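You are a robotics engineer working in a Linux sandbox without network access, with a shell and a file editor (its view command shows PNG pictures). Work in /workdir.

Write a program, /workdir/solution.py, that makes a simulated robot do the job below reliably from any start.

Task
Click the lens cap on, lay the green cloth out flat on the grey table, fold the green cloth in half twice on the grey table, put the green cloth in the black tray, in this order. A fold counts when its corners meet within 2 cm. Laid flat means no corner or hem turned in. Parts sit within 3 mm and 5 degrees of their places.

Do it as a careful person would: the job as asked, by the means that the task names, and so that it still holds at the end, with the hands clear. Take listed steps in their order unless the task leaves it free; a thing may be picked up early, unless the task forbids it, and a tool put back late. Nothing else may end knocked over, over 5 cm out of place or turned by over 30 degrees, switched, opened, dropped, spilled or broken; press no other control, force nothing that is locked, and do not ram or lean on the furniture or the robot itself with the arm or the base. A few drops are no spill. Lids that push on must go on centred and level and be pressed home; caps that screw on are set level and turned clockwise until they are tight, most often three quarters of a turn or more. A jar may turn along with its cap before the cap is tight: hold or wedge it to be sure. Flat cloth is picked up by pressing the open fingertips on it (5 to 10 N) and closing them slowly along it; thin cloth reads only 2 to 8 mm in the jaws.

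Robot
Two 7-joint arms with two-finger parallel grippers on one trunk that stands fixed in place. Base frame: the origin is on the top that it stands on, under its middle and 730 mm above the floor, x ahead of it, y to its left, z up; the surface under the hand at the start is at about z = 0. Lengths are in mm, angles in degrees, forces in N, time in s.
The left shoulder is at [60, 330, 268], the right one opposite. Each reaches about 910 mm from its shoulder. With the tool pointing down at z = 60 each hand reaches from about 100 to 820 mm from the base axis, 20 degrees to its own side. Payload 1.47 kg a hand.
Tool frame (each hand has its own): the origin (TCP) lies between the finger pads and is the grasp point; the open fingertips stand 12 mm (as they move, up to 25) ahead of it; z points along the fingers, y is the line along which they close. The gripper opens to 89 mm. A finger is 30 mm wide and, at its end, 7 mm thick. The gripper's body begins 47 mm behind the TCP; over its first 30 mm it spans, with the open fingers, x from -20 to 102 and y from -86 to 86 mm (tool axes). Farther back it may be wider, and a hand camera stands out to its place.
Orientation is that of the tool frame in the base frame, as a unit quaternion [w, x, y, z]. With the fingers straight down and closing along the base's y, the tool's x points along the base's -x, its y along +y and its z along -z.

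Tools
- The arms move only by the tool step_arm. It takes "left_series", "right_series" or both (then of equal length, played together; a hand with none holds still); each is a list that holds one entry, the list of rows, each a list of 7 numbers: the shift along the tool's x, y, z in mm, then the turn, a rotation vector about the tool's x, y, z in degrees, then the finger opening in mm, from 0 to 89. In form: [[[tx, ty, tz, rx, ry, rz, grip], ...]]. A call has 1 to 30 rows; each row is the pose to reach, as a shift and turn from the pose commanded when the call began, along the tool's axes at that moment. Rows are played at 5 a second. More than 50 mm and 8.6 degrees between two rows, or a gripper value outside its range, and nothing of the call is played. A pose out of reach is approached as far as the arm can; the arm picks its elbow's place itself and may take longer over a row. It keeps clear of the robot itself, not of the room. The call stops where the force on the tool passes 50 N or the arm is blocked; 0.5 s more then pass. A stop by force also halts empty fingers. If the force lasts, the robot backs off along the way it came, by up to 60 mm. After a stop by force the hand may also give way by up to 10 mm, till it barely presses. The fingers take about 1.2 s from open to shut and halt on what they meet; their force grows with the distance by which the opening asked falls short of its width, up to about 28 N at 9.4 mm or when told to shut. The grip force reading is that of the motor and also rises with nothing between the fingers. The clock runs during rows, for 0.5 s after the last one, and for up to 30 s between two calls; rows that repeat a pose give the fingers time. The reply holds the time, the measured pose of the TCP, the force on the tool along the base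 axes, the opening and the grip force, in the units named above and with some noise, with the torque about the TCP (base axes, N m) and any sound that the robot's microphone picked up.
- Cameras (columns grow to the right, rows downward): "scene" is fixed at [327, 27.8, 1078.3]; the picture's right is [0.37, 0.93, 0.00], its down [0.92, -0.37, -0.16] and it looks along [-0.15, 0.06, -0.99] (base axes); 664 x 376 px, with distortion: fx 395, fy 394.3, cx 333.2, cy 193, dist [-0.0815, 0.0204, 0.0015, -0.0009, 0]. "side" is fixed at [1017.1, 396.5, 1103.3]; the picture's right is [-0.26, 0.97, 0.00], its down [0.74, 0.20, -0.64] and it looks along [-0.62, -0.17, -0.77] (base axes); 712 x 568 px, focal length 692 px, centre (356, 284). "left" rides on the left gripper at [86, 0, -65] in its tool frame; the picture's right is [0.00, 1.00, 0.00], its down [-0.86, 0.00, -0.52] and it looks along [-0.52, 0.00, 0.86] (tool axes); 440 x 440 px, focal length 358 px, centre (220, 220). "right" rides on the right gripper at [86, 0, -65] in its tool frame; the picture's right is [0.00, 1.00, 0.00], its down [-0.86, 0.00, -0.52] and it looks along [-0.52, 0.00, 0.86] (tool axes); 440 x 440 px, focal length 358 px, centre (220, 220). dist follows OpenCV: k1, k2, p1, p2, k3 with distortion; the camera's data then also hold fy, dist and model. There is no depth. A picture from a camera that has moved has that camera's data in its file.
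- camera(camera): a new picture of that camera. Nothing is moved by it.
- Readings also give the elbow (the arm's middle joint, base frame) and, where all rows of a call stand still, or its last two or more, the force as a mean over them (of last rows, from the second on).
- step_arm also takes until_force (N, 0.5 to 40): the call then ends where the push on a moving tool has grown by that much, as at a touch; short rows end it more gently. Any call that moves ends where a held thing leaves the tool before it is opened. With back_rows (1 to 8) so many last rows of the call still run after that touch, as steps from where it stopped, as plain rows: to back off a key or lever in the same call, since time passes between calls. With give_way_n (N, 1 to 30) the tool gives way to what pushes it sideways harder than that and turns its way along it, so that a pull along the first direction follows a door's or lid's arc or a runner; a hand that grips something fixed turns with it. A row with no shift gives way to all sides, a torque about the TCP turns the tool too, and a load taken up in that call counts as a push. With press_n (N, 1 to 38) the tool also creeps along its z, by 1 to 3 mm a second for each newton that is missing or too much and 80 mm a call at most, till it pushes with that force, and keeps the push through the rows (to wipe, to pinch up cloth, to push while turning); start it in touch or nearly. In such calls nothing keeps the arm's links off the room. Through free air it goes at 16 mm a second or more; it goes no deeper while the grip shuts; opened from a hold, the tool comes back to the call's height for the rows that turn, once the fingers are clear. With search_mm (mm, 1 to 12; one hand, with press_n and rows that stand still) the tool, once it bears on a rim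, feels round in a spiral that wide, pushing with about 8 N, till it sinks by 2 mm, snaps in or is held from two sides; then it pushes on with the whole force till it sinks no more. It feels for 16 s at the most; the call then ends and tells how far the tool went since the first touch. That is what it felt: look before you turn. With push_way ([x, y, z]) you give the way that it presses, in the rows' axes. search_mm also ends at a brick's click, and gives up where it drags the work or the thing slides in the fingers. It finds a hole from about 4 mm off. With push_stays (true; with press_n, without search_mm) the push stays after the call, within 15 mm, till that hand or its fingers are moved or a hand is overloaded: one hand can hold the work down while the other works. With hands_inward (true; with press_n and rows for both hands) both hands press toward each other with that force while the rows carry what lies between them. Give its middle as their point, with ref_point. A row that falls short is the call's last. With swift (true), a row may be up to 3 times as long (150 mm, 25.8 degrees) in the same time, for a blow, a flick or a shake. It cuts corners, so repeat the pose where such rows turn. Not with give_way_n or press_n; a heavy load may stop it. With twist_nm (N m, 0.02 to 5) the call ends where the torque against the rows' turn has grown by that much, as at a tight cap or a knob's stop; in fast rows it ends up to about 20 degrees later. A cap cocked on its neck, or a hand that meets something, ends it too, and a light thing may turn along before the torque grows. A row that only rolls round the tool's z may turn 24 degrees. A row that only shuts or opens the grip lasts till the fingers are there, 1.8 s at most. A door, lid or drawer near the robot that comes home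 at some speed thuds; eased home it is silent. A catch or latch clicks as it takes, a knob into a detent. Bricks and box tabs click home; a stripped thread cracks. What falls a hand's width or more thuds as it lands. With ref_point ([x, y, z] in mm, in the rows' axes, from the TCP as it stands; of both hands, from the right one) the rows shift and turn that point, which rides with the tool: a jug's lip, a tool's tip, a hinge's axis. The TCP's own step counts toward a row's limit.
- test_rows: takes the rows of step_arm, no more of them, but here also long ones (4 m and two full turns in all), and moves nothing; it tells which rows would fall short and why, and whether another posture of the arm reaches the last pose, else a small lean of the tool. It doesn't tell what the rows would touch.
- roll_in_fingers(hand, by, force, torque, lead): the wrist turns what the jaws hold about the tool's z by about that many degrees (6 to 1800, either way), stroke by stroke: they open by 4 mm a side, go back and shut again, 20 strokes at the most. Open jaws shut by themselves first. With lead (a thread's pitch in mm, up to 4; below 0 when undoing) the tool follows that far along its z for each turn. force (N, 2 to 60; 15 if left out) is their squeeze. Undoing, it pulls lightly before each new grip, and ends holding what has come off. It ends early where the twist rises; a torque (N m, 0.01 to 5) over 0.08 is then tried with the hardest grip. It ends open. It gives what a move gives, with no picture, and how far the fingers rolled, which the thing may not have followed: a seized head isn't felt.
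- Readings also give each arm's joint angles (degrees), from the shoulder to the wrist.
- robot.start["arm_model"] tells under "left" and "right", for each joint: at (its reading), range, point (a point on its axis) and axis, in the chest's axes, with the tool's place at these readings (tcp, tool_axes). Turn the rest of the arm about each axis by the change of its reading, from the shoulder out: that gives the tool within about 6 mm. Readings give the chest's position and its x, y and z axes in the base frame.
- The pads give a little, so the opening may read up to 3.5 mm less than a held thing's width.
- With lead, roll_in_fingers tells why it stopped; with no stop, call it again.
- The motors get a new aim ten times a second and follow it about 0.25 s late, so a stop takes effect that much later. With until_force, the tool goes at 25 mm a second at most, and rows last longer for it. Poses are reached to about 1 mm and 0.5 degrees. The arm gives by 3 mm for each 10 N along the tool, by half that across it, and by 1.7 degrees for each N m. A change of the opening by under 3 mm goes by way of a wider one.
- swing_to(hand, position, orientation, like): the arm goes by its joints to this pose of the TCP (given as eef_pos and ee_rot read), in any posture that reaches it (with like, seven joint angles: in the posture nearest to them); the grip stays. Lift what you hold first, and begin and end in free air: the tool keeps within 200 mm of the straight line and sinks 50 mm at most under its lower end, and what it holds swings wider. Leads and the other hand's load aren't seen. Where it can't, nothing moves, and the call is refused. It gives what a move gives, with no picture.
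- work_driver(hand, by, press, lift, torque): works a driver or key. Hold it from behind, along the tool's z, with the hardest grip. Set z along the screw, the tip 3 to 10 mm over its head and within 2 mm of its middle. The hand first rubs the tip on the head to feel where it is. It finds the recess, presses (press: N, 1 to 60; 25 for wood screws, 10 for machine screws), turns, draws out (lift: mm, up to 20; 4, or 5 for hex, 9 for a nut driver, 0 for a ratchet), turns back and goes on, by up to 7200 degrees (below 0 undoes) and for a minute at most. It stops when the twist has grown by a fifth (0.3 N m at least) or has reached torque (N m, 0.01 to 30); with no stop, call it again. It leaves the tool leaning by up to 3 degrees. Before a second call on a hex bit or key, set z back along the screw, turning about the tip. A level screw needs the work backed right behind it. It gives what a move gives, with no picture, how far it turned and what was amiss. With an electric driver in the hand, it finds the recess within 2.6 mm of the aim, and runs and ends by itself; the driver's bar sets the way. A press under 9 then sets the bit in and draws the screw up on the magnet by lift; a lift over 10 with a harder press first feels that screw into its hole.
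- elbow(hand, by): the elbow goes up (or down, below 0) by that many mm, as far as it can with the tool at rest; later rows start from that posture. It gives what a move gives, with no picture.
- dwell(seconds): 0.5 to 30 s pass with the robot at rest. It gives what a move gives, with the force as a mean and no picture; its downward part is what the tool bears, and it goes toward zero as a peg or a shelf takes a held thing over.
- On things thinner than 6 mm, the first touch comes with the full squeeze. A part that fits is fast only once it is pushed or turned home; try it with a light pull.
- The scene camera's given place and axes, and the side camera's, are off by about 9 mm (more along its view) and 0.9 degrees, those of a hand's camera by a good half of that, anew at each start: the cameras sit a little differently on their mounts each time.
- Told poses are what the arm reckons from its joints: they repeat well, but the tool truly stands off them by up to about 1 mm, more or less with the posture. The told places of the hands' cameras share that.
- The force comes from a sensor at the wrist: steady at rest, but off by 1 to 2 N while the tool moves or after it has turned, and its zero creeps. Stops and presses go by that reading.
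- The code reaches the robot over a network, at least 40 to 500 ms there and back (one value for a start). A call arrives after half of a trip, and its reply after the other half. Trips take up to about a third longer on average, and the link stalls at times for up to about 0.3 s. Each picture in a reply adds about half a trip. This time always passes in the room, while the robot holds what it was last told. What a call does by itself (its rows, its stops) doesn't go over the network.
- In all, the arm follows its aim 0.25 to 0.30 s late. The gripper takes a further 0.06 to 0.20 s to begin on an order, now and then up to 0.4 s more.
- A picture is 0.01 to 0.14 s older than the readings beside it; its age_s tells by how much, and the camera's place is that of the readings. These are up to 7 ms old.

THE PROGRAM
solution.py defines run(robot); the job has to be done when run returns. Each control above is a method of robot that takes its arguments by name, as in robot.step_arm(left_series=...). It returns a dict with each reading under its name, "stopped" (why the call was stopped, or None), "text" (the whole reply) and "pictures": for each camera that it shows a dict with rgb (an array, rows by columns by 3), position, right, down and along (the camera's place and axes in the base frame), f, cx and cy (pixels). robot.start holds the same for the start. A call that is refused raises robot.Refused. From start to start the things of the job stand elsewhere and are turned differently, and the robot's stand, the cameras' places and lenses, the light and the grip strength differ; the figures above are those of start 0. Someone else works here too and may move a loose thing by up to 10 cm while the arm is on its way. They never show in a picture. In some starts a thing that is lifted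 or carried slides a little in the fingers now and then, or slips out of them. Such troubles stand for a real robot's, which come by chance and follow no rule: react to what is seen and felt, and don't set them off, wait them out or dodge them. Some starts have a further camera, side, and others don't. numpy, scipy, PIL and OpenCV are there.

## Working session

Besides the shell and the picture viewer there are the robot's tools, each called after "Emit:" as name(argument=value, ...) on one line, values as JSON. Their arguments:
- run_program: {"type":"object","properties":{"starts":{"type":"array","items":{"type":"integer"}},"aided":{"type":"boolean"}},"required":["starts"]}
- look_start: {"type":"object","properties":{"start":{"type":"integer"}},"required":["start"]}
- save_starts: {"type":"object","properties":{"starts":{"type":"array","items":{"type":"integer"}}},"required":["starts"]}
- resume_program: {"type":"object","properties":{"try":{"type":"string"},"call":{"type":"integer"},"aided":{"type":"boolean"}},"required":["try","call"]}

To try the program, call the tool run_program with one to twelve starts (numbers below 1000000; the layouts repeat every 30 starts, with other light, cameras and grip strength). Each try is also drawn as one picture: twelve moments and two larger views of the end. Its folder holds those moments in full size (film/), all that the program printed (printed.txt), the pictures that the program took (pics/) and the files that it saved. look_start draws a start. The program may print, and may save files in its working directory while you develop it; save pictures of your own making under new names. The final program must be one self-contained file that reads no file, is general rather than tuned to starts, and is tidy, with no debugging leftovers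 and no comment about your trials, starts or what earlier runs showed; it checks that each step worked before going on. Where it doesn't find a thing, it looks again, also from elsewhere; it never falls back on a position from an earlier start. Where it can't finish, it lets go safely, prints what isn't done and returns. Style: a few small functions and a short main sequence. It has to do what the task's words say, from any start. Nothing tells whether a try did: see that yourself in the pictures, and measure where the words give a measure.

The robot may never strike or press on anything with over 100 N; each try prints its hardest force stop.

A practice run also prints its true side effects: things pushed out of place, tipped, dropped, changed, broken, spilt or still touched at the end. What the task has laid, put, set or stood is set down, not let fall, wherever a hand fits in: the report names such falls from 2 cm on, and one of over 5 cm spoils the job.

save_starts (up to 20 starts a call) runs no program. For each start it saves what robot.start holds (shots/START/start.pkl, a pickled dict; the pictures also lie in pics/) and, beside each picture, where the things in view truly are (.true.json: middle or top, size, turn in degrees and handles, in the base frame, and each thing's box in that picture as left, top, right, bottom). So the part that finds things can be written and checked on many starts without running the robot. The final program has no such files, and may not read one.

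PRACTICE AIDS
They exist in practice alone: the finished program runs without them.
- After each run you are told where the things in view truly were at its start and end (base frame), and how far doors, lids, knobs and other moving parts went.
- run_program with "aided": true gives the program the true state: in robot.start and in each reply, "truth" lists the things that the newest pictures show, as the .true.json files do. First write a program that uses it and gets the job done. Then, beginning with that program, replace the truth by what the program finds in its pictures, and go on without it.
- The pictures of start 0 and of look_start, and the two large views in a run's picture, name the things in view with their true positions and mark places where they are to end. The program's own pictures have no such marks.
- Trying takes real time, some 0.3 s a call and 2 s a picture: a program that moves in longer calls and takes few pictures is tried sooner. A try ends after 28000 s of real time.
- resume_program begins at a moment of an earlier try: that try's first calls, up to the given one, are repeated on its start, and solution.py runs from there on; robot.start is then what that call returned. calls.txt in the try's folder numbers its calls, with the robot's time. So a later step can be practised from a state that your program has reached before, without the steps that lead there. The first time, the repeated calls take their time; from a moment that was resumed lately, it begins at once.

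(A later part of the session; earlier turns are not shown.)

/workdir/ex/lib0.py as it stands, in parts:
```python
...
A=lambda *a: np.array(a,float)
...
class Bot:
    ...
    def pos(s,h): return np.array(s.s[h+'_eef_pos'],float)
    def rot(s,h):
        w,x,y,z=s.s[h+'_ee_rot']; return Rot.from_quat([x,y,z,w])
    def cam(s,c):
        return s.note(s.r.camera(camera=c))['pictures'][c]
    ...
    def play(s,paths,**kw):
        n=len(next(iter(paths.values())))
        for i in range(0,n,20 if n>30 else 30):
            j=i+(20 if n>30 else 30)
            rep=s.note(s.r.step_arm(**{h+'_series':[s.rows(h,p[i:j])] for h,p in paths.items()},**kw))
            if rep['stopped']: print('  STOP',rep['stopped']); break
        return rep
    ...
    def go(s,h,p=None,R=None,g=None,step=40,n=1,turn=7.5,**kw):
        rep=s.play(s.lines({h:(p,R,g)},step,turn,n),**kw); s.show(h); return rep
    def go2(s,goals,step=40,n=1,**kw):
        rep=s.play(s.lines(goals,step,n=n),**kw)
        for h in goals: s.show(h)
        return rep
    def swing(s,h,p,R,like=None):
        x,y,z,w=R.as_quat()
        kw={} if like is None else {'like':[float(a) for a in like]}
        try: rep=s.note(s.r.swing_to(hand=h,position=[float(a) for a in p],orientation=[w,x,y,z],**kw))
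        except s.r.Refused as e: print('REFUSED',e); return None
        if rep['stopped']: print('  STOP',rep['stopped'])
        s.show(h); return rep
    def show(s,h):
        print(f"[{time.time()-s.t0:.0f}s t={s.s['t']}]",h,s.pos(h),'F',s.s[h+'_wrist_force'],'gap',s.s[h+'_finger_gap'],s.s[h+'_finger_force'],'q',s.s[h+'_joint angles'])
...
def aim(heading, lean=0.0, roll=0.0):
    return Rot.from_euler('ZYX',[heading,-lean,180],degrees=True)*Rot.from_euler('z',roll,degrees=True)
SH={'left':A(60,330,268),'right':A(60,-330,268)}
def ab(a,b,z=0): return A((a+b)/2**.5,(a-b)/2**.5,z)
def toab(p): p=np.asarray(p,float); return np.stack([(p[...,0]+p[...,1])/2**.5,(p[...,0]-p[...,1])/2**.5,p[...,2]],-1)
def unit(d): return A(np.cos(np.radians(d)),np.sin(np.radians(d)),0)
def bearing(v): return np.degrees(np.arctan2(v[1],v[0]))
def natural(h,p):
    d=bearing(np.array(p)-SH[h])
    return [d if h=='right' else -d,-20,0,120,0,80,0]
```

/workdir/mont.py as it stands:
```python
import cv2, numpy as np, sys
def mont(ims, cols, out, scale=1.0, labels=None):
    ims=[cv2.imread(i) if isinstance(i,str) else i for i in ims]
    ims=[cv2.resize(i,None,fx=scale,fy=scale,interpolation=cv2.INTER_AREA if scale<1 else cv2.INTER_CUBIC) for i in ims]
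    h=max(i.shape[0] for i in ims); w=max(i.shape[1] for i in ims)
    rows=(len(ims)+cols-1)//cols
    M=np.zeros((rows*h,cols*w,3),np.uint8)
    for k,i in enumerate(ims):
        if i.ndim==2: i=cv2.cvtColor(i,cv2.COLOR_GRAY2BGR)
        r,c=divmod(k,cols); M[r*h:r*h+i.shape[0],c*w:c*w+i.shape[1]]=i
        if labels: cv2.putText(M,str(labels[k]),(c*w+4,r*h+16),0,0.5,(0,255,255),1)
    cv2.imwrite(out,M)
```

View /workdir/v/a.png

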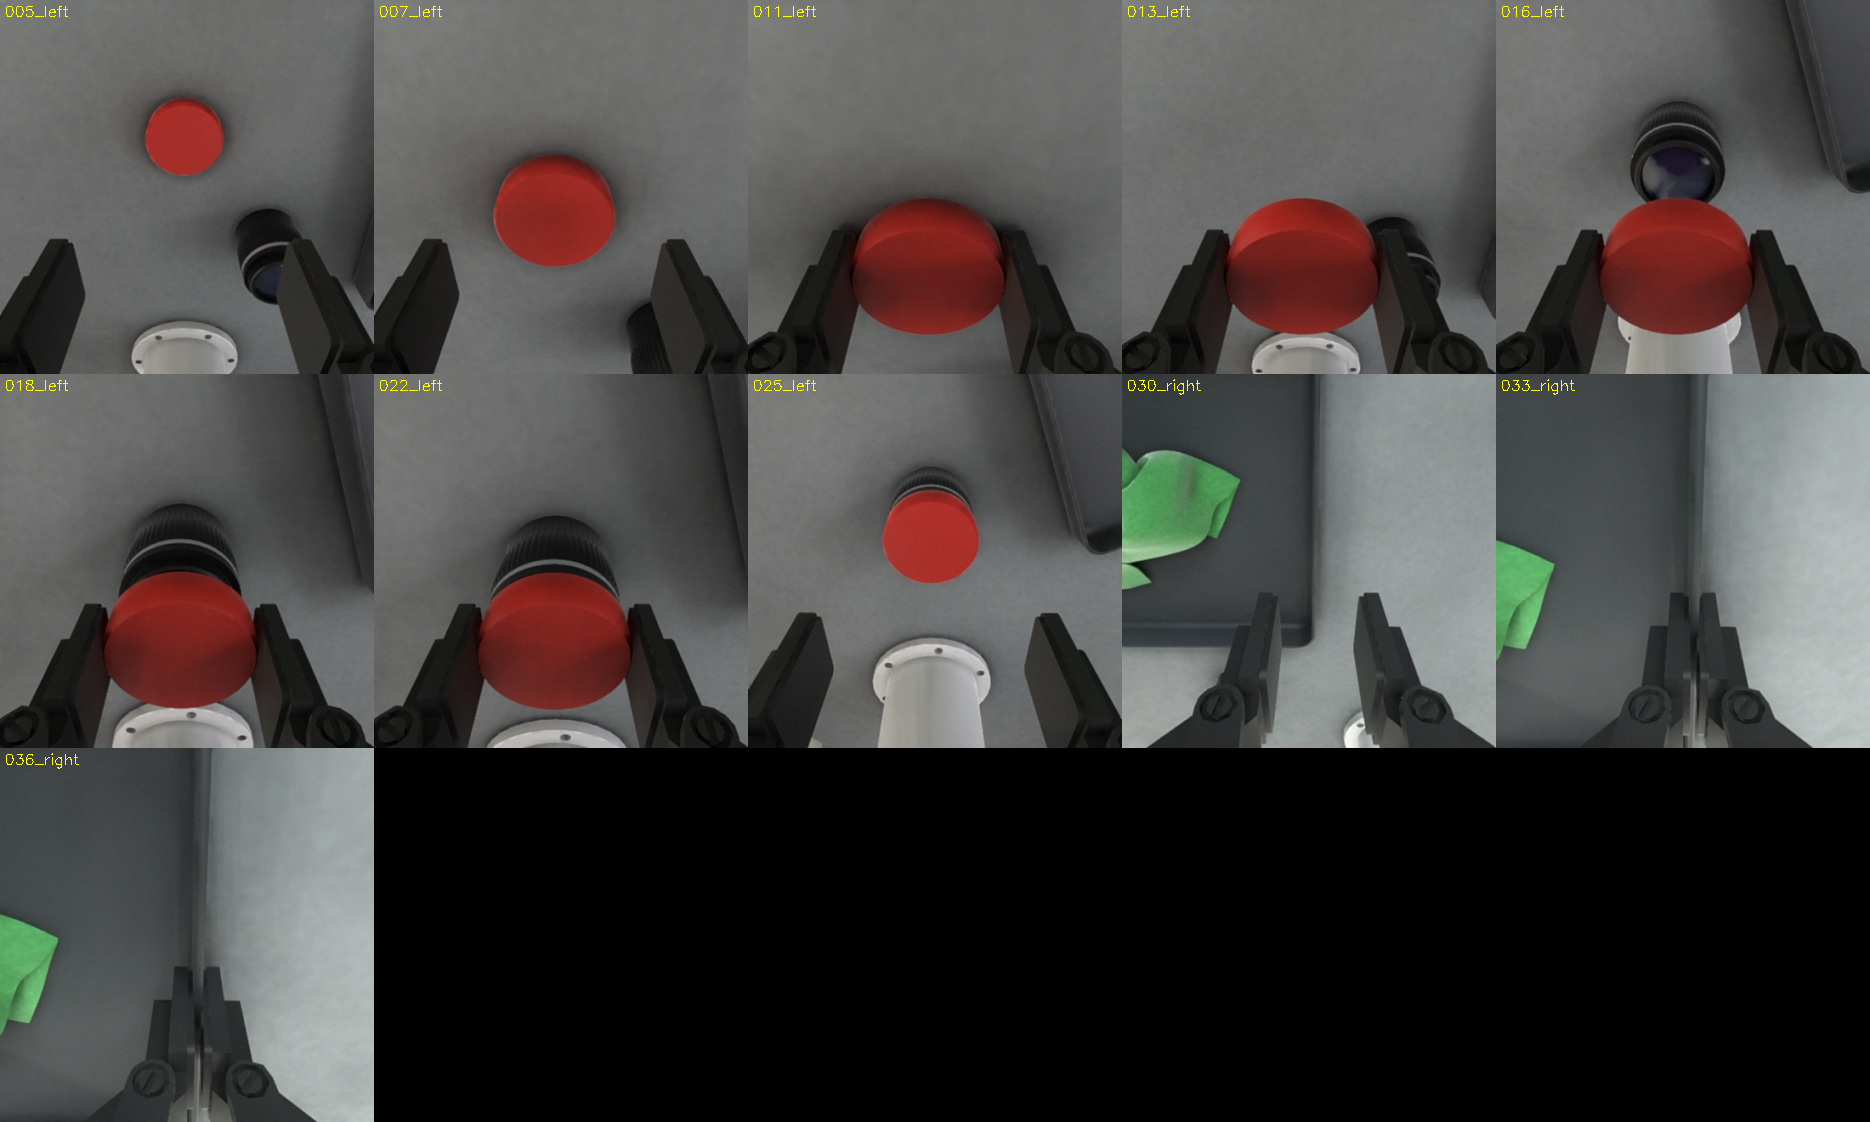

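```bash
cd /workdir; cat >> ex/lib0.py <<'E'
import builtins
def print(*a):
    with open('log.txt','a') as f: builtins.print(*a,file=f)
def extra(rep):
    e=[l for l in rep['text'].split('\n') if not l.startswith(('left_','right_','chest','t:','left joints allow','right joints allow','stopped in'))]
    if e: print('   >>',e)
_n=Bot.note
def _note(s,rep):
    extra(rep); return _n(s,rep)
Bot.note=_note
def own(b,c,tag=''):
    b.cam(c); t=b.T['green cloth']; o=np.array(t['own_corners'])
    print('CLOTH',tag,toab(o).round().astype(int).tolist(),t['lies_open'],t['top_z'],{k:v for k,v in t.items() if k not in('box','name','own_corners','corners','centre','top_z','lies_open')}); return o
def Z(p,z): return A(p[0],p[1],z)
def nrm(v): return v/np.linalg.norm(v)
def near(h,p,heading,period=180):
    d=bearing(p-SH[h]); return d+(heading-d+period/2)%period-period/2
def pinch(b,h,p,R,g=36,f=6,n=2,floor=0):
    b.go(h,Z(p,110),R,g)
    b.cam(h)
    b.go(h,Z(p,floor+28),R)
    b.go(h,g=g,press_n=f)
    b.go(h,g=0,n=n,press_n=f)
def curve(b,P,step=30):
    "P: hand -> list of (pos,R)"
    P={h:[(b.pos(h),b.rot(h))]+list(w) for h,w in P.items()}
    out={h:[] for h in P}
    for i in range(len(next(iter(P.values())))-1):
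        n=max(max(int(np.ceil(np.linalg.norm(w[i+1][0]-w[i][0])/step)),int(np.ceil(np.degrees((w[i][1].inv()*w[i+1][1]).magnitude())/7)),1) for w in P.values())
        for h,w in P.items():
            (p,R),(q,S)=w[i],w[i+1]; rv=(R.inv()*S).as_rotvec()
            out[h]+=[(p+(q-p)*k/n,R*Rot.from_rotvec(rv*k/n),b.grip[h]) for k in range(1,n+1)]
    rep=b.play(out)
    for h in P: b.show(h)
    return rep
LOOK={'left':(ab(430,90,470),aim(-45,20)),'right':(ab(250,160,430),aim(45,30))}
def lift_and_tray(b):
    c=np.array(b.T['green cloth']['own_corners']); mid=A(*b.T['green cloth']['centre']); tray=b.T.get('black tray') or b.T['cloth tray']
    b.swing('right',ab(150,300,250),aim(45),natural('right',ab(150,300)))
    b.swing('left',ab(480,60,330),aim(-20),natural('left',ab(480,60)))
    b.go('left',*LOOK['left']); own(b,'left','start')
    p=mid+A(-45,-45,0)
    pinch(b,'left',p,aim(-45),50,floor=10)
    curve(b,{'left':[(Z(p,300),aim(-45)),(ab(500,120,490),aim(-45))]},40); own(b,'scene','hang')
    tc=A(*(tray.get('centre') or tray['top'])); p=tc+118*unit(tray['yaw']-90)-30*unit(tray['yaw']); R=aim(tray['yaw'])
    b.go('right',Z(p,110),R,30); b.go('right',Z(p,36)); b.go('right',g=0)
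    q=toab(p)
    curve(b,{'right':[(ab(q[0]-40,355,36),aim(45)),(ab(20,355,36),aim(45))]})
    b.go('right',g=30); b.go('right',ab(80,320,150)); b.cam('scene'); print(b.T.get('black tray'))
E
cat > ex/e4.py <<'E'
def run(robot):
    b=Bot(robot); L='left'; Rt='right'
    lift_and_tray(b)
    c=own(b,'side','hang'); i=np.argmin(c[:,2]); ln=b.pos(L)[2]-c[i,2]
    R=aim(-45)
    curve(b,{L:[(ab(640,170,ln+20),R),(ab(570,170,ln-30),R),(ab(620-ln,170,70),R)]})
    b.go(L,g=89); b.go(L,*LOOK[L]); c=own(b,L,'kite1')
    mid=A(*b.T['green cloth']['centre']); d=nrm(Z(mid-c[i],0)); p=c[i]+18*d
    hd=near(L,p,bearing(d)+90); R=aim(hd)
    pinch(b,L,p,R); R=aim(-45)
    curve(b,{L:[(ab(450,170,300),R),(ab(400,170,480),R)]},40); own(b,'side','hang2')
    curve(b,{L:[(ab(230,170,470),R),(ab(280,170,410),R),(ab(640,170,90),R)]})
    b.go(Rt,*LOOK[Rt],89); c=own(b,Rt,'kite2')
    k=(i+2)%4; d=nrm(Z(c[i]-c[k],0)); e=unit(bearing(d)-45); p=c[k]+65*e+10*unit(bearing(d)+45)
    pinch(b,Rt,p,aim(near(Rt,p,bearing(e))))
    RR=b.rot(Rt)
    curve(b,{L:[(ab(610,170,250),R),(ab(610,310,300),R)],Rt:[(ab(260,170,250),RR),(ab(260,310,300),RR)]}); own(b,'side','tri hang')
    curve(b,{L:[(ab(610,250,240),R),(ab(610,60,60),R)],Rt:[(ab(260,250,240),RR),(ab(260,60,60),RR)]})
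    b.go(Rt,g=50); b.go(Rt,Z(b.pos(Rt),200)); b.go(Rt,*LOOK[Rt],89); c=own(b,Rt,'tri')
    j=max(((i+1)%4,(i+3)%4),key=lambda j:toab(c[j])[1])
    d=unit(bearing(c[i]-c[j])+45); p=c[j]+18*d
    hd=near(Rt,p,bearing(c[i]-c[j]))
    pinch(b,Rt,p,aim(hd)); RR=aim(45); R=aim(-90)
    curve(b,{L:[(ab(615,130,200),R),(ab(615,170,460),R),(ab(615,350,380),R)],Rt:[(ab(360,200,200),RR),(ab(345,170,460),RR),(ab(345,350,380),RR)]}); own(b,'side','sheet')
    curve(b,{L:[(ab(615,340,290),R),(ab(615,130,80),R),(ab(615,25,35),R)],Rt:[(ab(345,340,290),RR),(ab(345,130,80),RR),(ab(345,25,35),RR)]})
    b.go2({L:(None,None,40),Rt:(None,None,40)})
    b.go2({L:(Z(b.pos(L),150),),Rt:(Z(b.pos(Rt),150),)})
    b.go2({L:(*LOOK[L],89),Rt:(ab(100,300,250),RR,89)}); own(b,L,'flat')
E
cat ex/lib0.py ex/e4.py > solution.py
```

```text
(no output)
```

Emit:
run_program(starts=[0,1,2,4,6,7,9,10,13,14,15,17], aided=true)

```text
start 0: the program ran to its end; ended at 117 s after 57 calls; force stops 0; side effects: cloth tray was pushed out of place; picture: runs/006_start0/film.png
truly, at the start (base frame, mm): camera lens middle [180.0, 265.0, 30.0], turned -104.0 degrees; lens cap middle [254.0, 322.0, 8.0], turned -72.0 degrees; green cloth middle [444.0, 239.0, 26.0], its own corners [[374.0, 211.0, 5.0], [444.0, 259.0, 5.0], [586.0, 252.0, 34.0], [368.0, 276.0, 5.0]], 26% lying open; grey table top [-7.0, 35.0, 0.0], turned 45.0 degrees; cloth tray top [439.0, 202.0, 4.0], turned 44.0 degrees; black tray middle [439.0, 202.0, 15.0], turned 44.0 degrees
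truly, at the end (base frame, mm): camera lens middle [180.0, 265.0, 30.0], turned -104.0 degrees; lens cap middle [254.0, 322.0, 8.0], turned -72.0 degrees; green cloth middle [357.0, 248.0, 4.0], its own corners [[395.0, 27.0, 4.0], [241.0, 220.0, 4.0], [409.0, 440.0, 25.0], [259.0, 242.0, 8.0]], 52% lying open; cloth tray top [202.0, -132.0, 4.0], turned 45.0 degrees; black tray middle [202.0, -132.0, 15.0], turned 45.0 degrees

start 1: the program ran to its end; ended at 116 s after 57 calls; force stops 0; side effects: cloth tray was pushed out of place; picture: runs/006_start1/film.png
truly, at the start (base frame, mm): camera lens middle [204.0, 321.0, 30.0], turned 68.0 degrees; lens cap middle [204.0, 513.0, 8.0], turned -152.0 degrees; green cloth middle [443.0, 241.0, 24.0], its own corners [[376.0, 219.0, 5.0], [454.0, 250.0, 5.0], [584.0, 273.0, 1.0], [360.0, 304.0, 5.0]], 27% lying open; grey table top [-7.0, 35.0, 0.0], turned 45.0 degrees; cloth tray top [409.0, 209.0, 4.0], turned 40.0 degrees; black tray middle [409.0, 209.0, 15.0], turned 40.0 degrees
truly, at the end (base frame, mm): camera lens middle [204.0, 321.0, 30.0], turned 68.0 degrees; lens cap middle [204.0, 513.0, 8.0], turned -152.0 degrees; green cloth middle [546.0, 310.0, 10.0], its own corners [[548.0, 245.0, 3.0], [619.0, 174.0, 2.0], [546.0, 442.0, 6.0], [564.0, 399.0, -56.0]], 32% lying open; grey table top [-7.0, 35.0, 0.0], turned 45.0 degrees; cloth tray top [204.0, -133.0, 4.0], turned 45.0 degrees; black tray middle [204.0, -133.0, 15.0], turned 45.0 degrees

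start 2: the program ran to its end; ended at 110 s after 57 calls; force stops 0; side effects: cloth tray was pushed out of place; picture: runs/006_start2/film.png
truly, at the start (base frame, mm): camera lens middle [137.0, 234.0, 30.0], turned 94.0 degrees; lens cap middle [374.0, 422.0, 8.0], turned -143.0 degrees; green cloth middle [446.0, 238.0, 25.0], its own corners [[374.0, 218.0, 5.0], [443.0, 260.0, 5.0], [595.0, 261.0, 5.0], [385.0, 235.0, 5.0]], 25% lying open; cloth tray top [472.0, 227.0, 4.0], turned 45.0 degrees; black tray middle [472.0, 227.0, 15.0], turned 45.0 degrees
truly, at the end (base frame, mm): camera lens middle [137.0, 234.0, 30.0], turned 94.0 degrees; lens cap middle [374.0, 422.0, 8.0], turned -143.0 degrees; green cloth middle [380.0, 296.0, 7.0], its own corners [[470.0, 129.0, 8.0], [271.0, 232.0, 4.0], [489.0, 417.0, 3.0], [281.0, 293.0, 6.0]], 40% lying open; cloth tray top [204.0, -130.0, 4.0], turned 45.0 degrees; black tray middle [204.0, -130.0, 15.0], turned 45.0 degrees

start 4: the program ran to its end; ended at 112 s after 58 calls; force stops 0; side effects: cloth tray was pushed out of place; picture: runs/006_start4/film.png
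truly, at the start (base frame, mm): camera lens middle [246.0, 433.0, 30.0], turned 69.0 degrees; lens cap middle [188.0, 297.0, 8.0], turned 32.0 degrees; green cloth middle [453.0, 235.0, 29.0], its own corners [[377.0, 220.0, 5.0], [459.0, 240.0, 5.0], [584.0, 263.0, 1.0], [407.0, 258.0, 23.0]], 19% lying open; grey table top [-7.0, 35.0, 0.0], turned 45.0 degrees; cloth tray top [370.0, 137.0, 4.0], turned 52.0 degrees; black tray middle [370.0, 137.0, 15.0], turned 52.0 degrees
truly, at the end (base frame, mm): camera lens middle [246.0, 433.0, 30.0], turned 69.0 degrees; lens cap middle [188.0, 297.0, 8.0], turned 32.0 degrees; green cloth middle [366.0, 139.0, 11.0], its own corners [[415.0, 49.0, 1.0], [320.0, 163.0, 1.0], [396.0, 185.0, 5.0], [470.0, 8.0, 2.0]], 37% lying open; grey table top [-7.0, 35.0, 0.0], turned 45.0 degrees; cloth tray top [202.0, -131.0, 4.0], turned 45.0 degrees; black tray middle [202.0, -131.0, 15.0], turned 45.0 degrees

start 6: the program ran to its end; ended at 120 s after 57 calls; force stops 1, the hardest at 50 N; side effects: cloth tray was pushed out of place; picture: runs/006_start6/film.png
truly, at the start (base frame, mm): camera lens middle [110.0, 231.0, 30.0], turned -78.0 degrees; lens cap middle [231.0, 375.0, 8.0], turned 38.0 degrees; green cloth middle [444.0, 234.0, 26.0], its own corners [[376.0, 218.0, 5.0], [449.0, 249.0, 5.0], [574.0, 266.0, 1.0], [382.0, 270.0, 5.0]], 21% lying open; grey table top [-7.0, 35.0, 0.0], turned 45.0 degrees; cloth tray top [415.0, 177.0, 4.0], turned 42.0 degrees; black tray middle [415.0, 177.0, 15.0], turned 42.0 degrees
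truly, at the end (base frame, mm): camera lens middle [110.0, 231.0, 30.0], turned -78.0 degrees; lens cap middle [231.0, 375.0, 8.0], turned 38.0 degrees; green cloth middle [337.0, 125.0, 11.0], its own corners [[395.0, -8.0, 1.0], [285.0, 173.0, 2.0], [383.0, 122.0, 27.0], [392.0, 133.0, 1.0]], 32% lying open; grey table top [-7.0, 35.0, 0.0], turned 45.0 degrees; cloth tray top [204.0, -129.0, 4.0], turned 45.0 degrees; black tray middle [204.0, -129.0, 15.0], turned 45.0 degrees

start 7: the program ran to its end; ended at 108 s after 57 calls; force stops 0; side effects: cloth tray was pushed out of place; picture: runs/006_start7/film.png
truly, at the start (base frame, mm): camera lens middle [171.0, 305.0, 30.0], turned -41.0 degrees; lens cap middle [273.0, 527.0, 8.0], turned 51.0 degrees; green cloth middle [458.0, 231.0, 25.0], its own corners [[367.0, 200.0, 5.0], [463.0, 249.0, 5.0], [588.0, 288.0, 1.0], [487.0, 166.0, 5.0]], 24% lying open; grey table top [-7.0, 35.0, 0.0], turned 45.0 degrees; cloth tray top [386.0, 167.0, 4.0], turned 42.0 degrees
truly, at the end (base frame, mm): camera lens middle [171.0, 305.0, 30.0], turned -41.0 degrees; lens cap middle [273.0, 527.0, 8.0], turned 51.0 degrees; green cloth middle [361.0, 149.0, 13.0], its own corners [[358.0, 130.0, 1.0], [376.0, 46.0, 13.0], [203.0, 217.0, 6.0], [453.0, 84.0, 14.0]], 31% lying open; cloth tray top [203.0, -130.0, 4.0], turned 45.0 degrees; black tray middle [203.0, -130.0, 15.0], turned 45.0 degrees

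start 9: the program ran to its end; ended at 119 s after 57 calls; force stops 0; side effects: cloth tray was pushed out of place; picture: runs/006_start9/film.png
truly, at the start (base frame, mm): camera lens middle [154.0, 232.0, 30.0], turned -57.0 degrees; lens cap middle [249.0, 471.0, 8.0], turned -161.0 degrees; green cloth middle [450.0, 236.0, 26.0], its own corners [[372.0, 215.0, 5.0], [445.0, 259.0, 5.0], [589.0, 267.0, 14.0], [400.0, 263.0, 5.0]], 21% lying open; grey table top [-7.0, 35.0, 0.0], turned 45.0 degrees; cloth tray top [435.0, 194.0, 4.0], turned 51.0 degrees; black tray middle [435.0, 194.0, 15.0], turned 51.0 degrees
truly, at the end (base frame, mm): camera lens middle [154.0, 232.0, 30.0], turned -57.0 degrees; lens cap middle [249.0, 471.0, 8.0], turned -161.0 degrees; green cloth middle [547.0, 321.0, 11.0], its own corners [[451.0, 176.0, 1.0], [629.0, 246.0, 6.0], [441.0, 421.0, 4.0], [625.0, 273.0, 8.0]], 36% lying open; grey table top [-7.0, 35.0, 0.0], turned 45.0 degrees; cloth tray top [204.0, -131.0, 4.0], turned 45.0 degrees; black tray middle [204.0, -131.0, 15.0], turned 45.0 degrees

start 10: the program ran to its end; ended at 118 s after 57 calls; force stops 0; side effects: cloth tray was pushed out of place; picture: runs/006_start10/film.png
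truly, at the start (base frame, mm): camera lens middle [209.0, 336.0, 30.0], turned 54.0 degrees; lens cap middle [269.0, 408.0, 8.0], turned 105.0 degrees; green cloth middle [447.0, 239.0, 24.0], its own corners [[378.0, 220.0, 5.0], [447.0, 257.0, 5.0], [589.0, 248.0, 5.0], [379.0, 260.0, 5.0]], 26% lying open; grey table top [-7.0, 35.0, 0.0], turned 45.0 degrees; cloth tray top [474.0, 219.0, 4.0], turned 40.0 degrees; black tray middle [474.0, 219.0, 15.0], turned 40.0 degrees
truly, at the end (base frame, mm): camera lens middle [209.0, 336.0, 30.0], turned 54.0 degrees; lens cap middle [269.0, 408.0, 8.0], turned 105.0 degrees; green cloth middle [360.0, 98.0, 13.0], its own corners [[405.0, 38.0, 1.0], [474.0, 117.0, 1.0], [253.0, 259.0, 7.0], [478.0, 45.0, 1.0]], 32% lying open; cloth tray top [203.0, -130.0, 4.0], turned 45.0 degrees; black tray middle [203.0, -130.0, 15.0], turned 45.0 degrees

start 13: the program ran to its end; ended at 104 s after 57 calls; force stops 0; side effects: cloth tray was pushed out of place; picture: runs/006_start13/film.png
truly, at the start (base frame, mm): camera lens middle [189.0, 241.0, 30.0], turned -47.0 degrees; lens cap middle [149.0, 495.0, 8.0], turned -62.0 degrees; green cloth middle [458.0, 230.0, 24.0], its own corners [[376.0, 219.0, 5.0], [451.0, 260.0, 5.0], [592.0, 284.0, 1.0], [503.0, 155.0, 5.0]], 24% lying open; grey table top [-7.0, 35.0, 0.0], turned 45.0 degrees; cloth tray top [393.0, 165.0, 4.0], turned 52.0 degrees; black tray middle [393.0, 165.0, 15.0], turned 52.0 degrees
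truly, at the end (base frame, mm): camera lens middle [189.0, 241.0, 30.0], turned -47.0 degrees; lens cap middle [149.0, 495.0, 8.0], turned -62.0 degrees; green cloth middle [343.0, 200.0, 13.0], its own corners [[453.0, 98.0, 12.0], [261.0, 171.0, 26.0], [186.0, 185.0, 15.0], [433.0, 149.0, 18.0]], 28% lying open; grey table top [-7.0, 35.0, 0.0], turned 45.0 degrees; cloth tray top [201.0, -132.0, 4.0], turned 45.0 degrees; black tray middle [201.0, -132.0, 15.0], turned 45.0 degrees

start 14: the program ran to its end; ended at 106 s after 57 calls; force stops 0; side effects: cloth tray was pushed out of place; picture: runs/006_start14/film.png
truly, at the start (base frame, mm): camera lens middle [156.0, 454.0, 30.0], turned -100.0 degrees; lens cap middle [158.0, 231.0, 8.0], turned -129.0 degrees; green cloth middle [445.0, 239.0, 25.0], its own corners [[376.0, 218.0, 5.0], [442.0, 260.0, 5.0], [581.0, 233.0, 21.0], [364.0, 297.0, 5.0]], 26% lying open; grey table top [-7.0, 35.0, 0.0], turned 45.0 degrees; cloth tray top [430.0, 210.0, 4.0], turned 36.0 degrees; black tray middle [430.0, 210.0, 15.0], turned 36.0 degrees
truly, at the end (base frame, mm): camera lens middle [156.0, 454.0, 30.0], turned -100.0 degrees; lens cap middle [158.0, 231.0, 8.0], turned -129.0 degrees; green cloth middle [282.0, 151.0, 13.0], its own corners [[337.0, 47.0, 3.0], [308.0, 92.0, 2.0], [370.0, 236.0, 1.0], [305.0, 216.0, 2.0]], 28% lying open; grey table top [-7.0, 35.0, 0.0], turned 45.0 degrees; cloth tray top [204.0, -130.0, 4.0], turned 45.0 degrees; black tray middle [204.0, -130.0, 15.0], turned 45.0 degrees

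start 15: the program ran to its end; ended at 122 s after 57 calls; force stops 0; side effects: cloth tray was pushed out of place; picture: runs/006_start15/film.png
truly, at the start (base frame, mm): camera lens middle [49.0, 194.0, 30.0], turned -86.0 degrees; lens cap middle [240.0, 444.0, 8.0], turned 15.0 degrees; green cloth middle [452.0, 233.0, 29.0], its own corners [[370.0, 206.0, 5.0], [444.0, 262.0, 5.0], [595.0, 292.0, 1.0], [387.0, 235.0, 58.0]], 20% lying open; grey table top [-7.0, 35.0, 0.0], turned 45.0 degrees; cloth tray top [343.0, 182.0, 4.0], turned 51.0 degrees; black tray middle [343.0, 182.0, 15.0], turned 51.0 degrees
truly, at the end (base frame, mm): camera lens middle [49.0, 194.0, 30.0], turned -86.0 degrees; lens cap middle [240.0, 444.0, 8.0], turned 15.0 degrees; green cloth middle [449.0, 230.0, 3.0], its own corners [[457.0, 13.0, 1.0], [251.0, 212.0, 9.0], [509.0, 376.0, 3.0], [653.0, 257.0, 7.0]], 82% lying open; grey table top [-7.0, 35.0, 0.0], turned 45.0 degrees; cloth tray top [203.0, -130.0, 4.0], turned 45.0 degrees; black tray middle [203.0, -130.0, 15.0], turned 45.0 degrees

start 17: the program ran to its end; ended at 115 s after 57 calls; force stops 0; side effects: cloth tray was pushed out of place; picture: runs/006_start17/film.png
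truly, at the start (base frame, mm): camera lens middle [225.0, 405.0, 30.0], turned -98.0 degrees; lens cap middle [263.0, 310.0, 8.0], turned -53.0 degrees; green cloth middle [452.0, 232.0, 27.0], its own corners [[377.0, 218.0, 5.0], [457.0, 251.0, 5.0], [590.0, 271.0, 1.0], [421.0, 259.0, 27.0]], 19% lying open; grey table top [-7.0, 35.0, 0.0], turned 45.0 degrees; cloth tray top [397.0, 159.0, 4.0], turned 55.0 degrees; black tray middle [397.0, 159.0, 15.0], turned 55.0 degrees
truly, at the end (base frame, mm): camera lens middle [225.0, 405.0, 30.0], turned -98.0 degrees; lens cap middle [263.0, 310.0, 8.0], turned -53.0 degrees; green cloth middle [291.0, 84.0, 15.0], its own corners [[237.0, 87.0, 1.0], [352.0, -1.0, 1.0], [384.0, 48.0, 6.0], [348.0, 53.0, 7.0]], 26% lying open; grey table top [-7.0, 35.0, 0.0], turned 45.0 degrees; cloth tray top [202.0, -130.0, 4.0], turned 45.0 degrees; black tray middle [202.0, -130.0, 15.0], turned 45.0 degrees
```

```bash
cd /workdir; ls runs/006_start0 runs/006_start0/pics | grep -v json | tr '\n' ' '; cut -c1-170 runs/006_start0/log.txt
```

```text
runs/006_start0: calls.txt film film.png log.txt pics printed.txt solution.py  runs/006_start0/pics: 000_left.png 000_right.png 000_scene.png 000_side.png 005_left.png 008_left.png 014_scene.png 023_scene.png 024_side.png 030_left.png 032_left.png 039_side.png 043_right.png 046_right.png 052_side.png 059_right.png 061_right.png 068_side.png 074_left.png [3s t=3.4] right [ 318.  -106.2  250.2] F [-0.3, 0.1, 1.0] gap 88.8 0.1 q [40.9, -25.9, 0.0, 138.1, -0.1, 67.8, -4.1]
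[7s t=7.5] left [382.2 297.2 330.3] F [1.1, 0.4, -0.9] gap 88.8 0.1 q [6.9, -30.4, -0.8, 128.3, -0.4, 81.9, -13.8]
[10s t=9.3] left [367.4 240.6 470.3] F [0.4, 0.9, -0.6] gap 88.8 0.0 q [16.2, -38.6, -4.8, 115.8, 7.6, 85.8, -32.5]
   >> ['taken']
CLOTH start [[414, 115, 5], [497, 131, 5], [593, 236, 34], [455, 65, 5]] 0.26 65.0 {}
[14s t=12.5] left [397.7 192.1 108.9] F [0.5, 0.8, -1.3] gap 50.2 0.0 q [16.1, -8.8, 6.0, 148.2, 2.1, 40.6, -24.6]
   >> ['taken']
[19s t=14.1] left [398.7 194.2  38.8] F [1.0, 0.1, 0.3] gap 50.2 0.5 q [15.6, 2.9, 6.2, 150.7, -0.8, 26.3, -22.5]
[26s t=15.1] left [399.4 193.6  37.2] F [0.6, 0.1, 0.9] gap 50.2 0.4 q [15.6, 3.2, 6.2, 150.8, -1.0, 25.8, -22.3]
[59s t=18.2] left [401.6 192.7  39.9] F [-0.7, -1.0, 8.1] gap 9.9 25.4 q [15.6, 3.2, 6.2, 150.2, -1.4, 26.5, -22.2]
[90s t=21.6] left [437.9 270.6 485.2] F [0.6, 0.5, -0.9] gap 6.3 15.2 q [11.6, -10.5, -2.2, 84.9, -0.3, 105.7, -35.3]
   >> ['taken']
CLOTH hang [[473, 127, 385], [490, 114, 374], [494, 120, 221], [447, 83, 308]] 0.09 485.0 {}
[109s t=24.4] right [500.6  96.7 110.3] F [-0.3, 0.5, 0.8] gap 30.0 0.0 q [42.0, 34.4, 2.5, 89.0, -1.4, 56.7, 1.2]
[116s t=25.6] right [500.4  95.9  37. ] F [0.0, 0.2, 0.8] gap 30.0 0.0 q [41.9, 40.6, 2.5, 91.7, -1.9, 47.6, 1.5]
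[124s t=27.2] right [500.   95.6  36.5] F [-0.9, 0.9, 0.8] gap 2.6 24.8 q [41.9, 40.5, 2.5, 91.9, -2.0, 47.5, 1.4]
[151s t=31.2] right [ 264.4 -236.5   36.5] F [-0.8, 0.3, 0.6] gap 2.6 25.4 q [27.1, -24.1, -3.8, 178.0, -3.7, 26.1, -18.2]
[159s t=32.8] right [ 264.5 -236.5   36.4] F [-0.5, 0.5, 0.7] gap 30.0 0.0 q [27.1, -24.0, -3.8, 177.9, -3.7, 26.1, -18.2]
[166s t=34.4] right [ 283.  -170.7  150. ] F [-0.4, 0.5, 0.9] gap 30.0 0.1 q [33.5, -34.6, 2.2, 161.3, 1.4, 53.3, -10.6]
   >> ['taken']
{'name': 'black tray', 'centre': [202.0, -132.0, 15.0], 'size': [280.0, 240.0, 30.0], 'yaw': 45.0, 'tilt': 0, 'foot_top_z': [0.0, 30.0]}
   >> ['taken']
CLOTH hang [[473, 127, 385], [492, 113, 373], [503, 115, 220], [455, 78, 305]] 0.1 484.0 {}
[203s t=40.4] left [370.  131.1  70.4] F [1.0, 0.4, -0.4] gap 6.3 14.9 q [22.1, -2.2, 10.6, 149.2, 0.7, 33.0, -12.9]
[212s t=42.7] left [370.3 131.5  70.7] F [0.9, 0.2, -0.3] gap 88.8 0.1 q [22.1, -2.3, 10.6, 149.2, 1.0, 33.1, -13.2]
[215s t=45.7] left [367.2 238.8 470.4] F [0.1, 1.2, -0.7] gap 88.8 0.1 q [19.3, -38.8, -6.3, 115.9, 6.2, 85.6, -30.8]
   >> ['taken']
CLOTH kite1 [[373, 168, 1], [419, 152, 1], [569, 143, 2], [441, 128, 4]] 0.29 57.0 {}
[219s t=48.9] left [492.8 287.6 110. ] F [0.5, 0.4, -0.2] gap 36.0 0.2 q [15.1, 3.6, -9.5, 133.9, 1.0, 42.6, -29.3]
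   >> ['taken']
[221s t=50.7] left [492.7 287.1  28.4] F [0.6, 0.4, -0.4] gap 36.0 0.0 q [14.1, 15.1, -8.1, 136.1, 4.2, 29.2, -31.5]
[224s t=51.7] left [492.8 286.5  26.4] F [0.4, 0.7, 2.0] gap 36.0 0.0 q [14.1, 15.4, -8.0, 136.1, 4.4, 28.8, -31.7]
[236s t=55.7] left [494.7 286.1  26.4] F [0.3, -0.2, 7.2] gap 2.3 28.4 q [14.1, 15.6, -7.9, 135.9, 4.3, 28.7, -31.7]
[249s t=59.3] left [401.5 161.5 475.4] F [0.7, 0.3, -0.7] gap 2.3 28.3 q [22.8, -11.8, 2.8, 88.0, 0.6, 103.9, -19.2]
   >> ['taken']
CLOTH hang2 [[450, 186, 45], [386, 156, 163], [399, 171, 450], [412, 157, 190]] 0.1 462.0 {}
[272s t=65.7] left [573.3 333.4  90.8] F [0.8, 0.2, -0.6] gap 2.3 28.2 q [8.8, 18.8, -9.7, 117.1, 4.5, 44.5, -48.5]
[279s t=68.5] right [291.1  64.4 430. ] F [-0.3, 0.5, 0.6] gap 88.8 0.2 q [37.6, -26.6, 19.8, 118.8, 2.8, 57.2, 12.0]
   >> ['taken']
CLOTH kite2 [[304, 211, 1], [419, 165, 2], [642, 170, 65], [461, 177, 1]] 0.35 77.0 {}
[288s t=71.5] right [427.6  84.4 110.2] F [-0.8, 0.3, 0.5] gap 36.0 0.1 q [30.2, 24.9, 20.4, 106.0, -10.8, 51.1, 48.8]
   >> ['taken']
[293s t=73.2] right [427.5  84.1  28.8] F [-0.4, 0.7, 2.4] gap 36.0 0.5 q [32.2, 33.2, 17.5, 108.2, -14.7, 40.6, 51.2]
[295s t=74.2] right [427.7  84.1  28.4] F [-0.9, 0.0, 4.1] gap 36.0 0.1 q [32.1, 33.2, 17.5, 108.4, -14.7, 40.4, 51.2]
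[304s t=77.2] right [428.4  85.2  28.7] F [0.2, 1.0, 5.2] gap 6.3 17.3 q [32.4, 33.2, 17.3, 108.3, -15.0, 40.2, 51.4]
[319s t=80.8] left [649.5 210.7 300.8] F [-0.8, -1.3, -0.7] gap 2.3 28.0 q [17.3, 26.3, -8.4, 70.2, 3.7, 83.7, -35.6]
[319s t=80.8] right [403.9 -37.1 297.2] F [1.6, 1.7, 0.7] gap 3.3 27.9 q [23.6, -5.8, 15.9, 111.8, 1.8, 73.5, 31.8]
   >> ['taken']
CLOTH tri hang [[218, 278, 244], [392, 296, 105], [610, 311, 275], [404, 281, 108]] 0.22 287.0 {}
[333s t=84.4] left [474.2 389.5  59.8] F [-0.8, -0.7, -0.3] gap 2.3 27.9 q [6.6, 7.8, -14.6, 139.5, 3.7, 32.9, -55.9]
[333s t=84.4] right [227.1 141.6  59.1] F [1.5, 1.6, 0.9] gap 3.3 28.0 q [44.7, 22.3, 26.6, 121.0, -16.3, 39.8, 75.4]
[339s t=86.2] right [225.3 140.7  58.9] F [-0.3, 0.0, 0.8] gap 50.5 0.0 q [44.8, 22.2, 26.7, 121.3, -16.3, 39.6, 75.4]
[343s t=87.8] right [225.7 140.7 199.9] F [-0.5, 0.0, 0.6] gap 50.5 0.1 q [41.2, 8.0, 30.9, 113.4, -5.4, 59.7, 67.6]
[349s t=90.0] right [291.1  63.7 430.1] F [-0.4, 0.9, 0.5] gap 88.8 0.0 q [41.6, -26.4, 16.6, 119.3, 1.2, 56.7, 12.7]
   >> ['taken']
CLOTH tri [[240, 8, 1], [424, 202, 1], [612, 61, 34], [425, 180, 1]] 0.43 46.0 {}
[359s t=93.2] right [431.9 170.9 109.3] F [-0.1, 0.6, 0.4] gap 36.0 0.0 q [42.8, 37.5, 14.0, 85.1, -10.2, 58.9, -22.3]
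   >> ['taken']
[363s t=94.9] right [431.5 171.8  28.5] F [0.0, 0.2, 0.5] gap 36.0 0.1 q [44.6, 44.2, 11.3, 87.7, -10.6, 49.1, -21.8]
[366s t=95.9] right [431.5 171.7  26.9] F [-0.6, 0.0, 2.0] gap 36.0 0.6 q [44.6, 44.4, 11.3, 87.8, -10.6, 48.8, -21.8]
[375s t=98.7] right [432.2 172.   27.4] F [0.1, 1.0, 5.0] gap 6.9 21.5 q [44.4, 44.1, 11.4, 88.3, -10.7, 48.0, -21.9]
   >> ['left hand out of reach, approached as far as the arm can: row 22 (row 22: the arm is stretched; short by 14.0 mm and 0.0 degrees)']
[398s t=103.9] left [652.4 209.2 396.4] F [-3.6, -4.3, -0.6] gap 2.3 27.9 q [12.4, 42.8, -3.7, 26.1, 3.1, 111.3, -79.7]
[398s t=103.9] right [473.8  16.7 390.1] F [4.4, 5.1, 0.6] gap 2.6 10.3 q [35.1, 15.2, 6.2, 71.2, -1.6, 93.7, -3.7]
   >> ['taken']
CLOTH sheet [[303, 334, 115], [315, 320, 351], [608, 315, 371], [349, 324, 365]] 0.12 387.0 {}
[422s t=108.7] left [451.1 418.6  33.5] F [-6.6, -7.1, -0.1] gap 2.3 27.5 q [-2.4, 9.7, -10.0, 142.7, 3.7, 28.6, -105.5]
[422s t=108.7] right [265.4 226.2  38.7] F [7.2, 7.5, 1.0] gap 2.6 10.7 q [60.9, 37.4, 10.3, 97.7, -8.8, 45.4, 30.6]
[434s t=112.1] left [449.7 416.1  33.7] F [1.1, 0.7, -0.6] gap 40.3 0.1 q [-2.4, 9.6, -9.7, 142.6, 4.0, 29.4, -106.2]
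[434s t=112.1] right [269.5 228.2  41.8] F [-0.3, 0.6, 0.6] gap 39.6 0.0 q [60.8, 37.1, 10.2, 97.7, -8.9, 45.0, 30.7]
[440s t=113.6] left [451.6 420.3 151.3] F [0.2, 0.0, -0.7] gap 40.3 0.0 q [-2.0, -7.3, -10.7, 138.5, -2.3, 48.3, -100.7]
[440s t=113.6] right [259.9 224.  140.8] F [-0.3, 0.4, 0.0] gap 39.6 0.0 q [59.7, 28.4, 12.5, 93.7, -6.5, 59.2, 28.8]
[443s t=116.7] left [368.8 240.1 470.2] F [0.2, 0.8, -0.8] gap 88.8 0.2 q [-1.6, -38.3, 4.8, 115.3, 16.2, 87.9, -41.0]
[443s t=116.7] right [ 281.7 -140.8  249.8] F [-0.5, 0.4, 0.7] gap 88.4 0.1 q [43.9, -36.9, -2.8, 145.7, -1.8, 71.2, -2.6]
   >> ['taken']
CLOTH flat [[298, 260, 4], [326, 15, 4], [600, -22, 25], [354, 12, 8]] 0.52 25.0 {}
```

```bash
cd /workdir; cat > mg.py <<'E'
import sys,glob,os,re
from mont import *
# mg.py run scale starts idx  : grid, one row per start, nth pictures (after the start's own)
run=sys.argv[1]; sc=float(sys.argv[2]); idx=[int(x) for x in sys.argv[4].split(',')]
st=sys.argv[3].split(',') if sys.argv[3]!='all' else sorted((d.split('start')[1] for d in glob.glob(f'runs/{run}_*')),key=int)
cols=int(sys.argv[5]) if len(sys.argv)>5 else len(idx)
ims=[];lab=[]
for s in st:
    fs=[f for f in sorted(glob.glob(f'runs/{run}_start{s}/pics/*.png')) if not os.path.basename(f).startswith('000')]
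    for i in idx:
        if i<len(fs):
            im=cv2.imread(fs[i]); k=440/max(im.shape); ims.append(cv2.resize(im,None,fx=k,fy=k,interpolation=cv2.INTER_AREA)); lab.append(s+':'+os.path.basename(fs[i])[:-4])
        else: ims.append(np.zeros((440,440,3),np.uint8)); lab.append('')
mont(ims,cols,'v/a.png',sc,lab)
E
python3 mg.py 006 0.45 0,1,2,4,7,9 5,6,7,8,9,10,11,12,13,14
```

```text
(no output)
```

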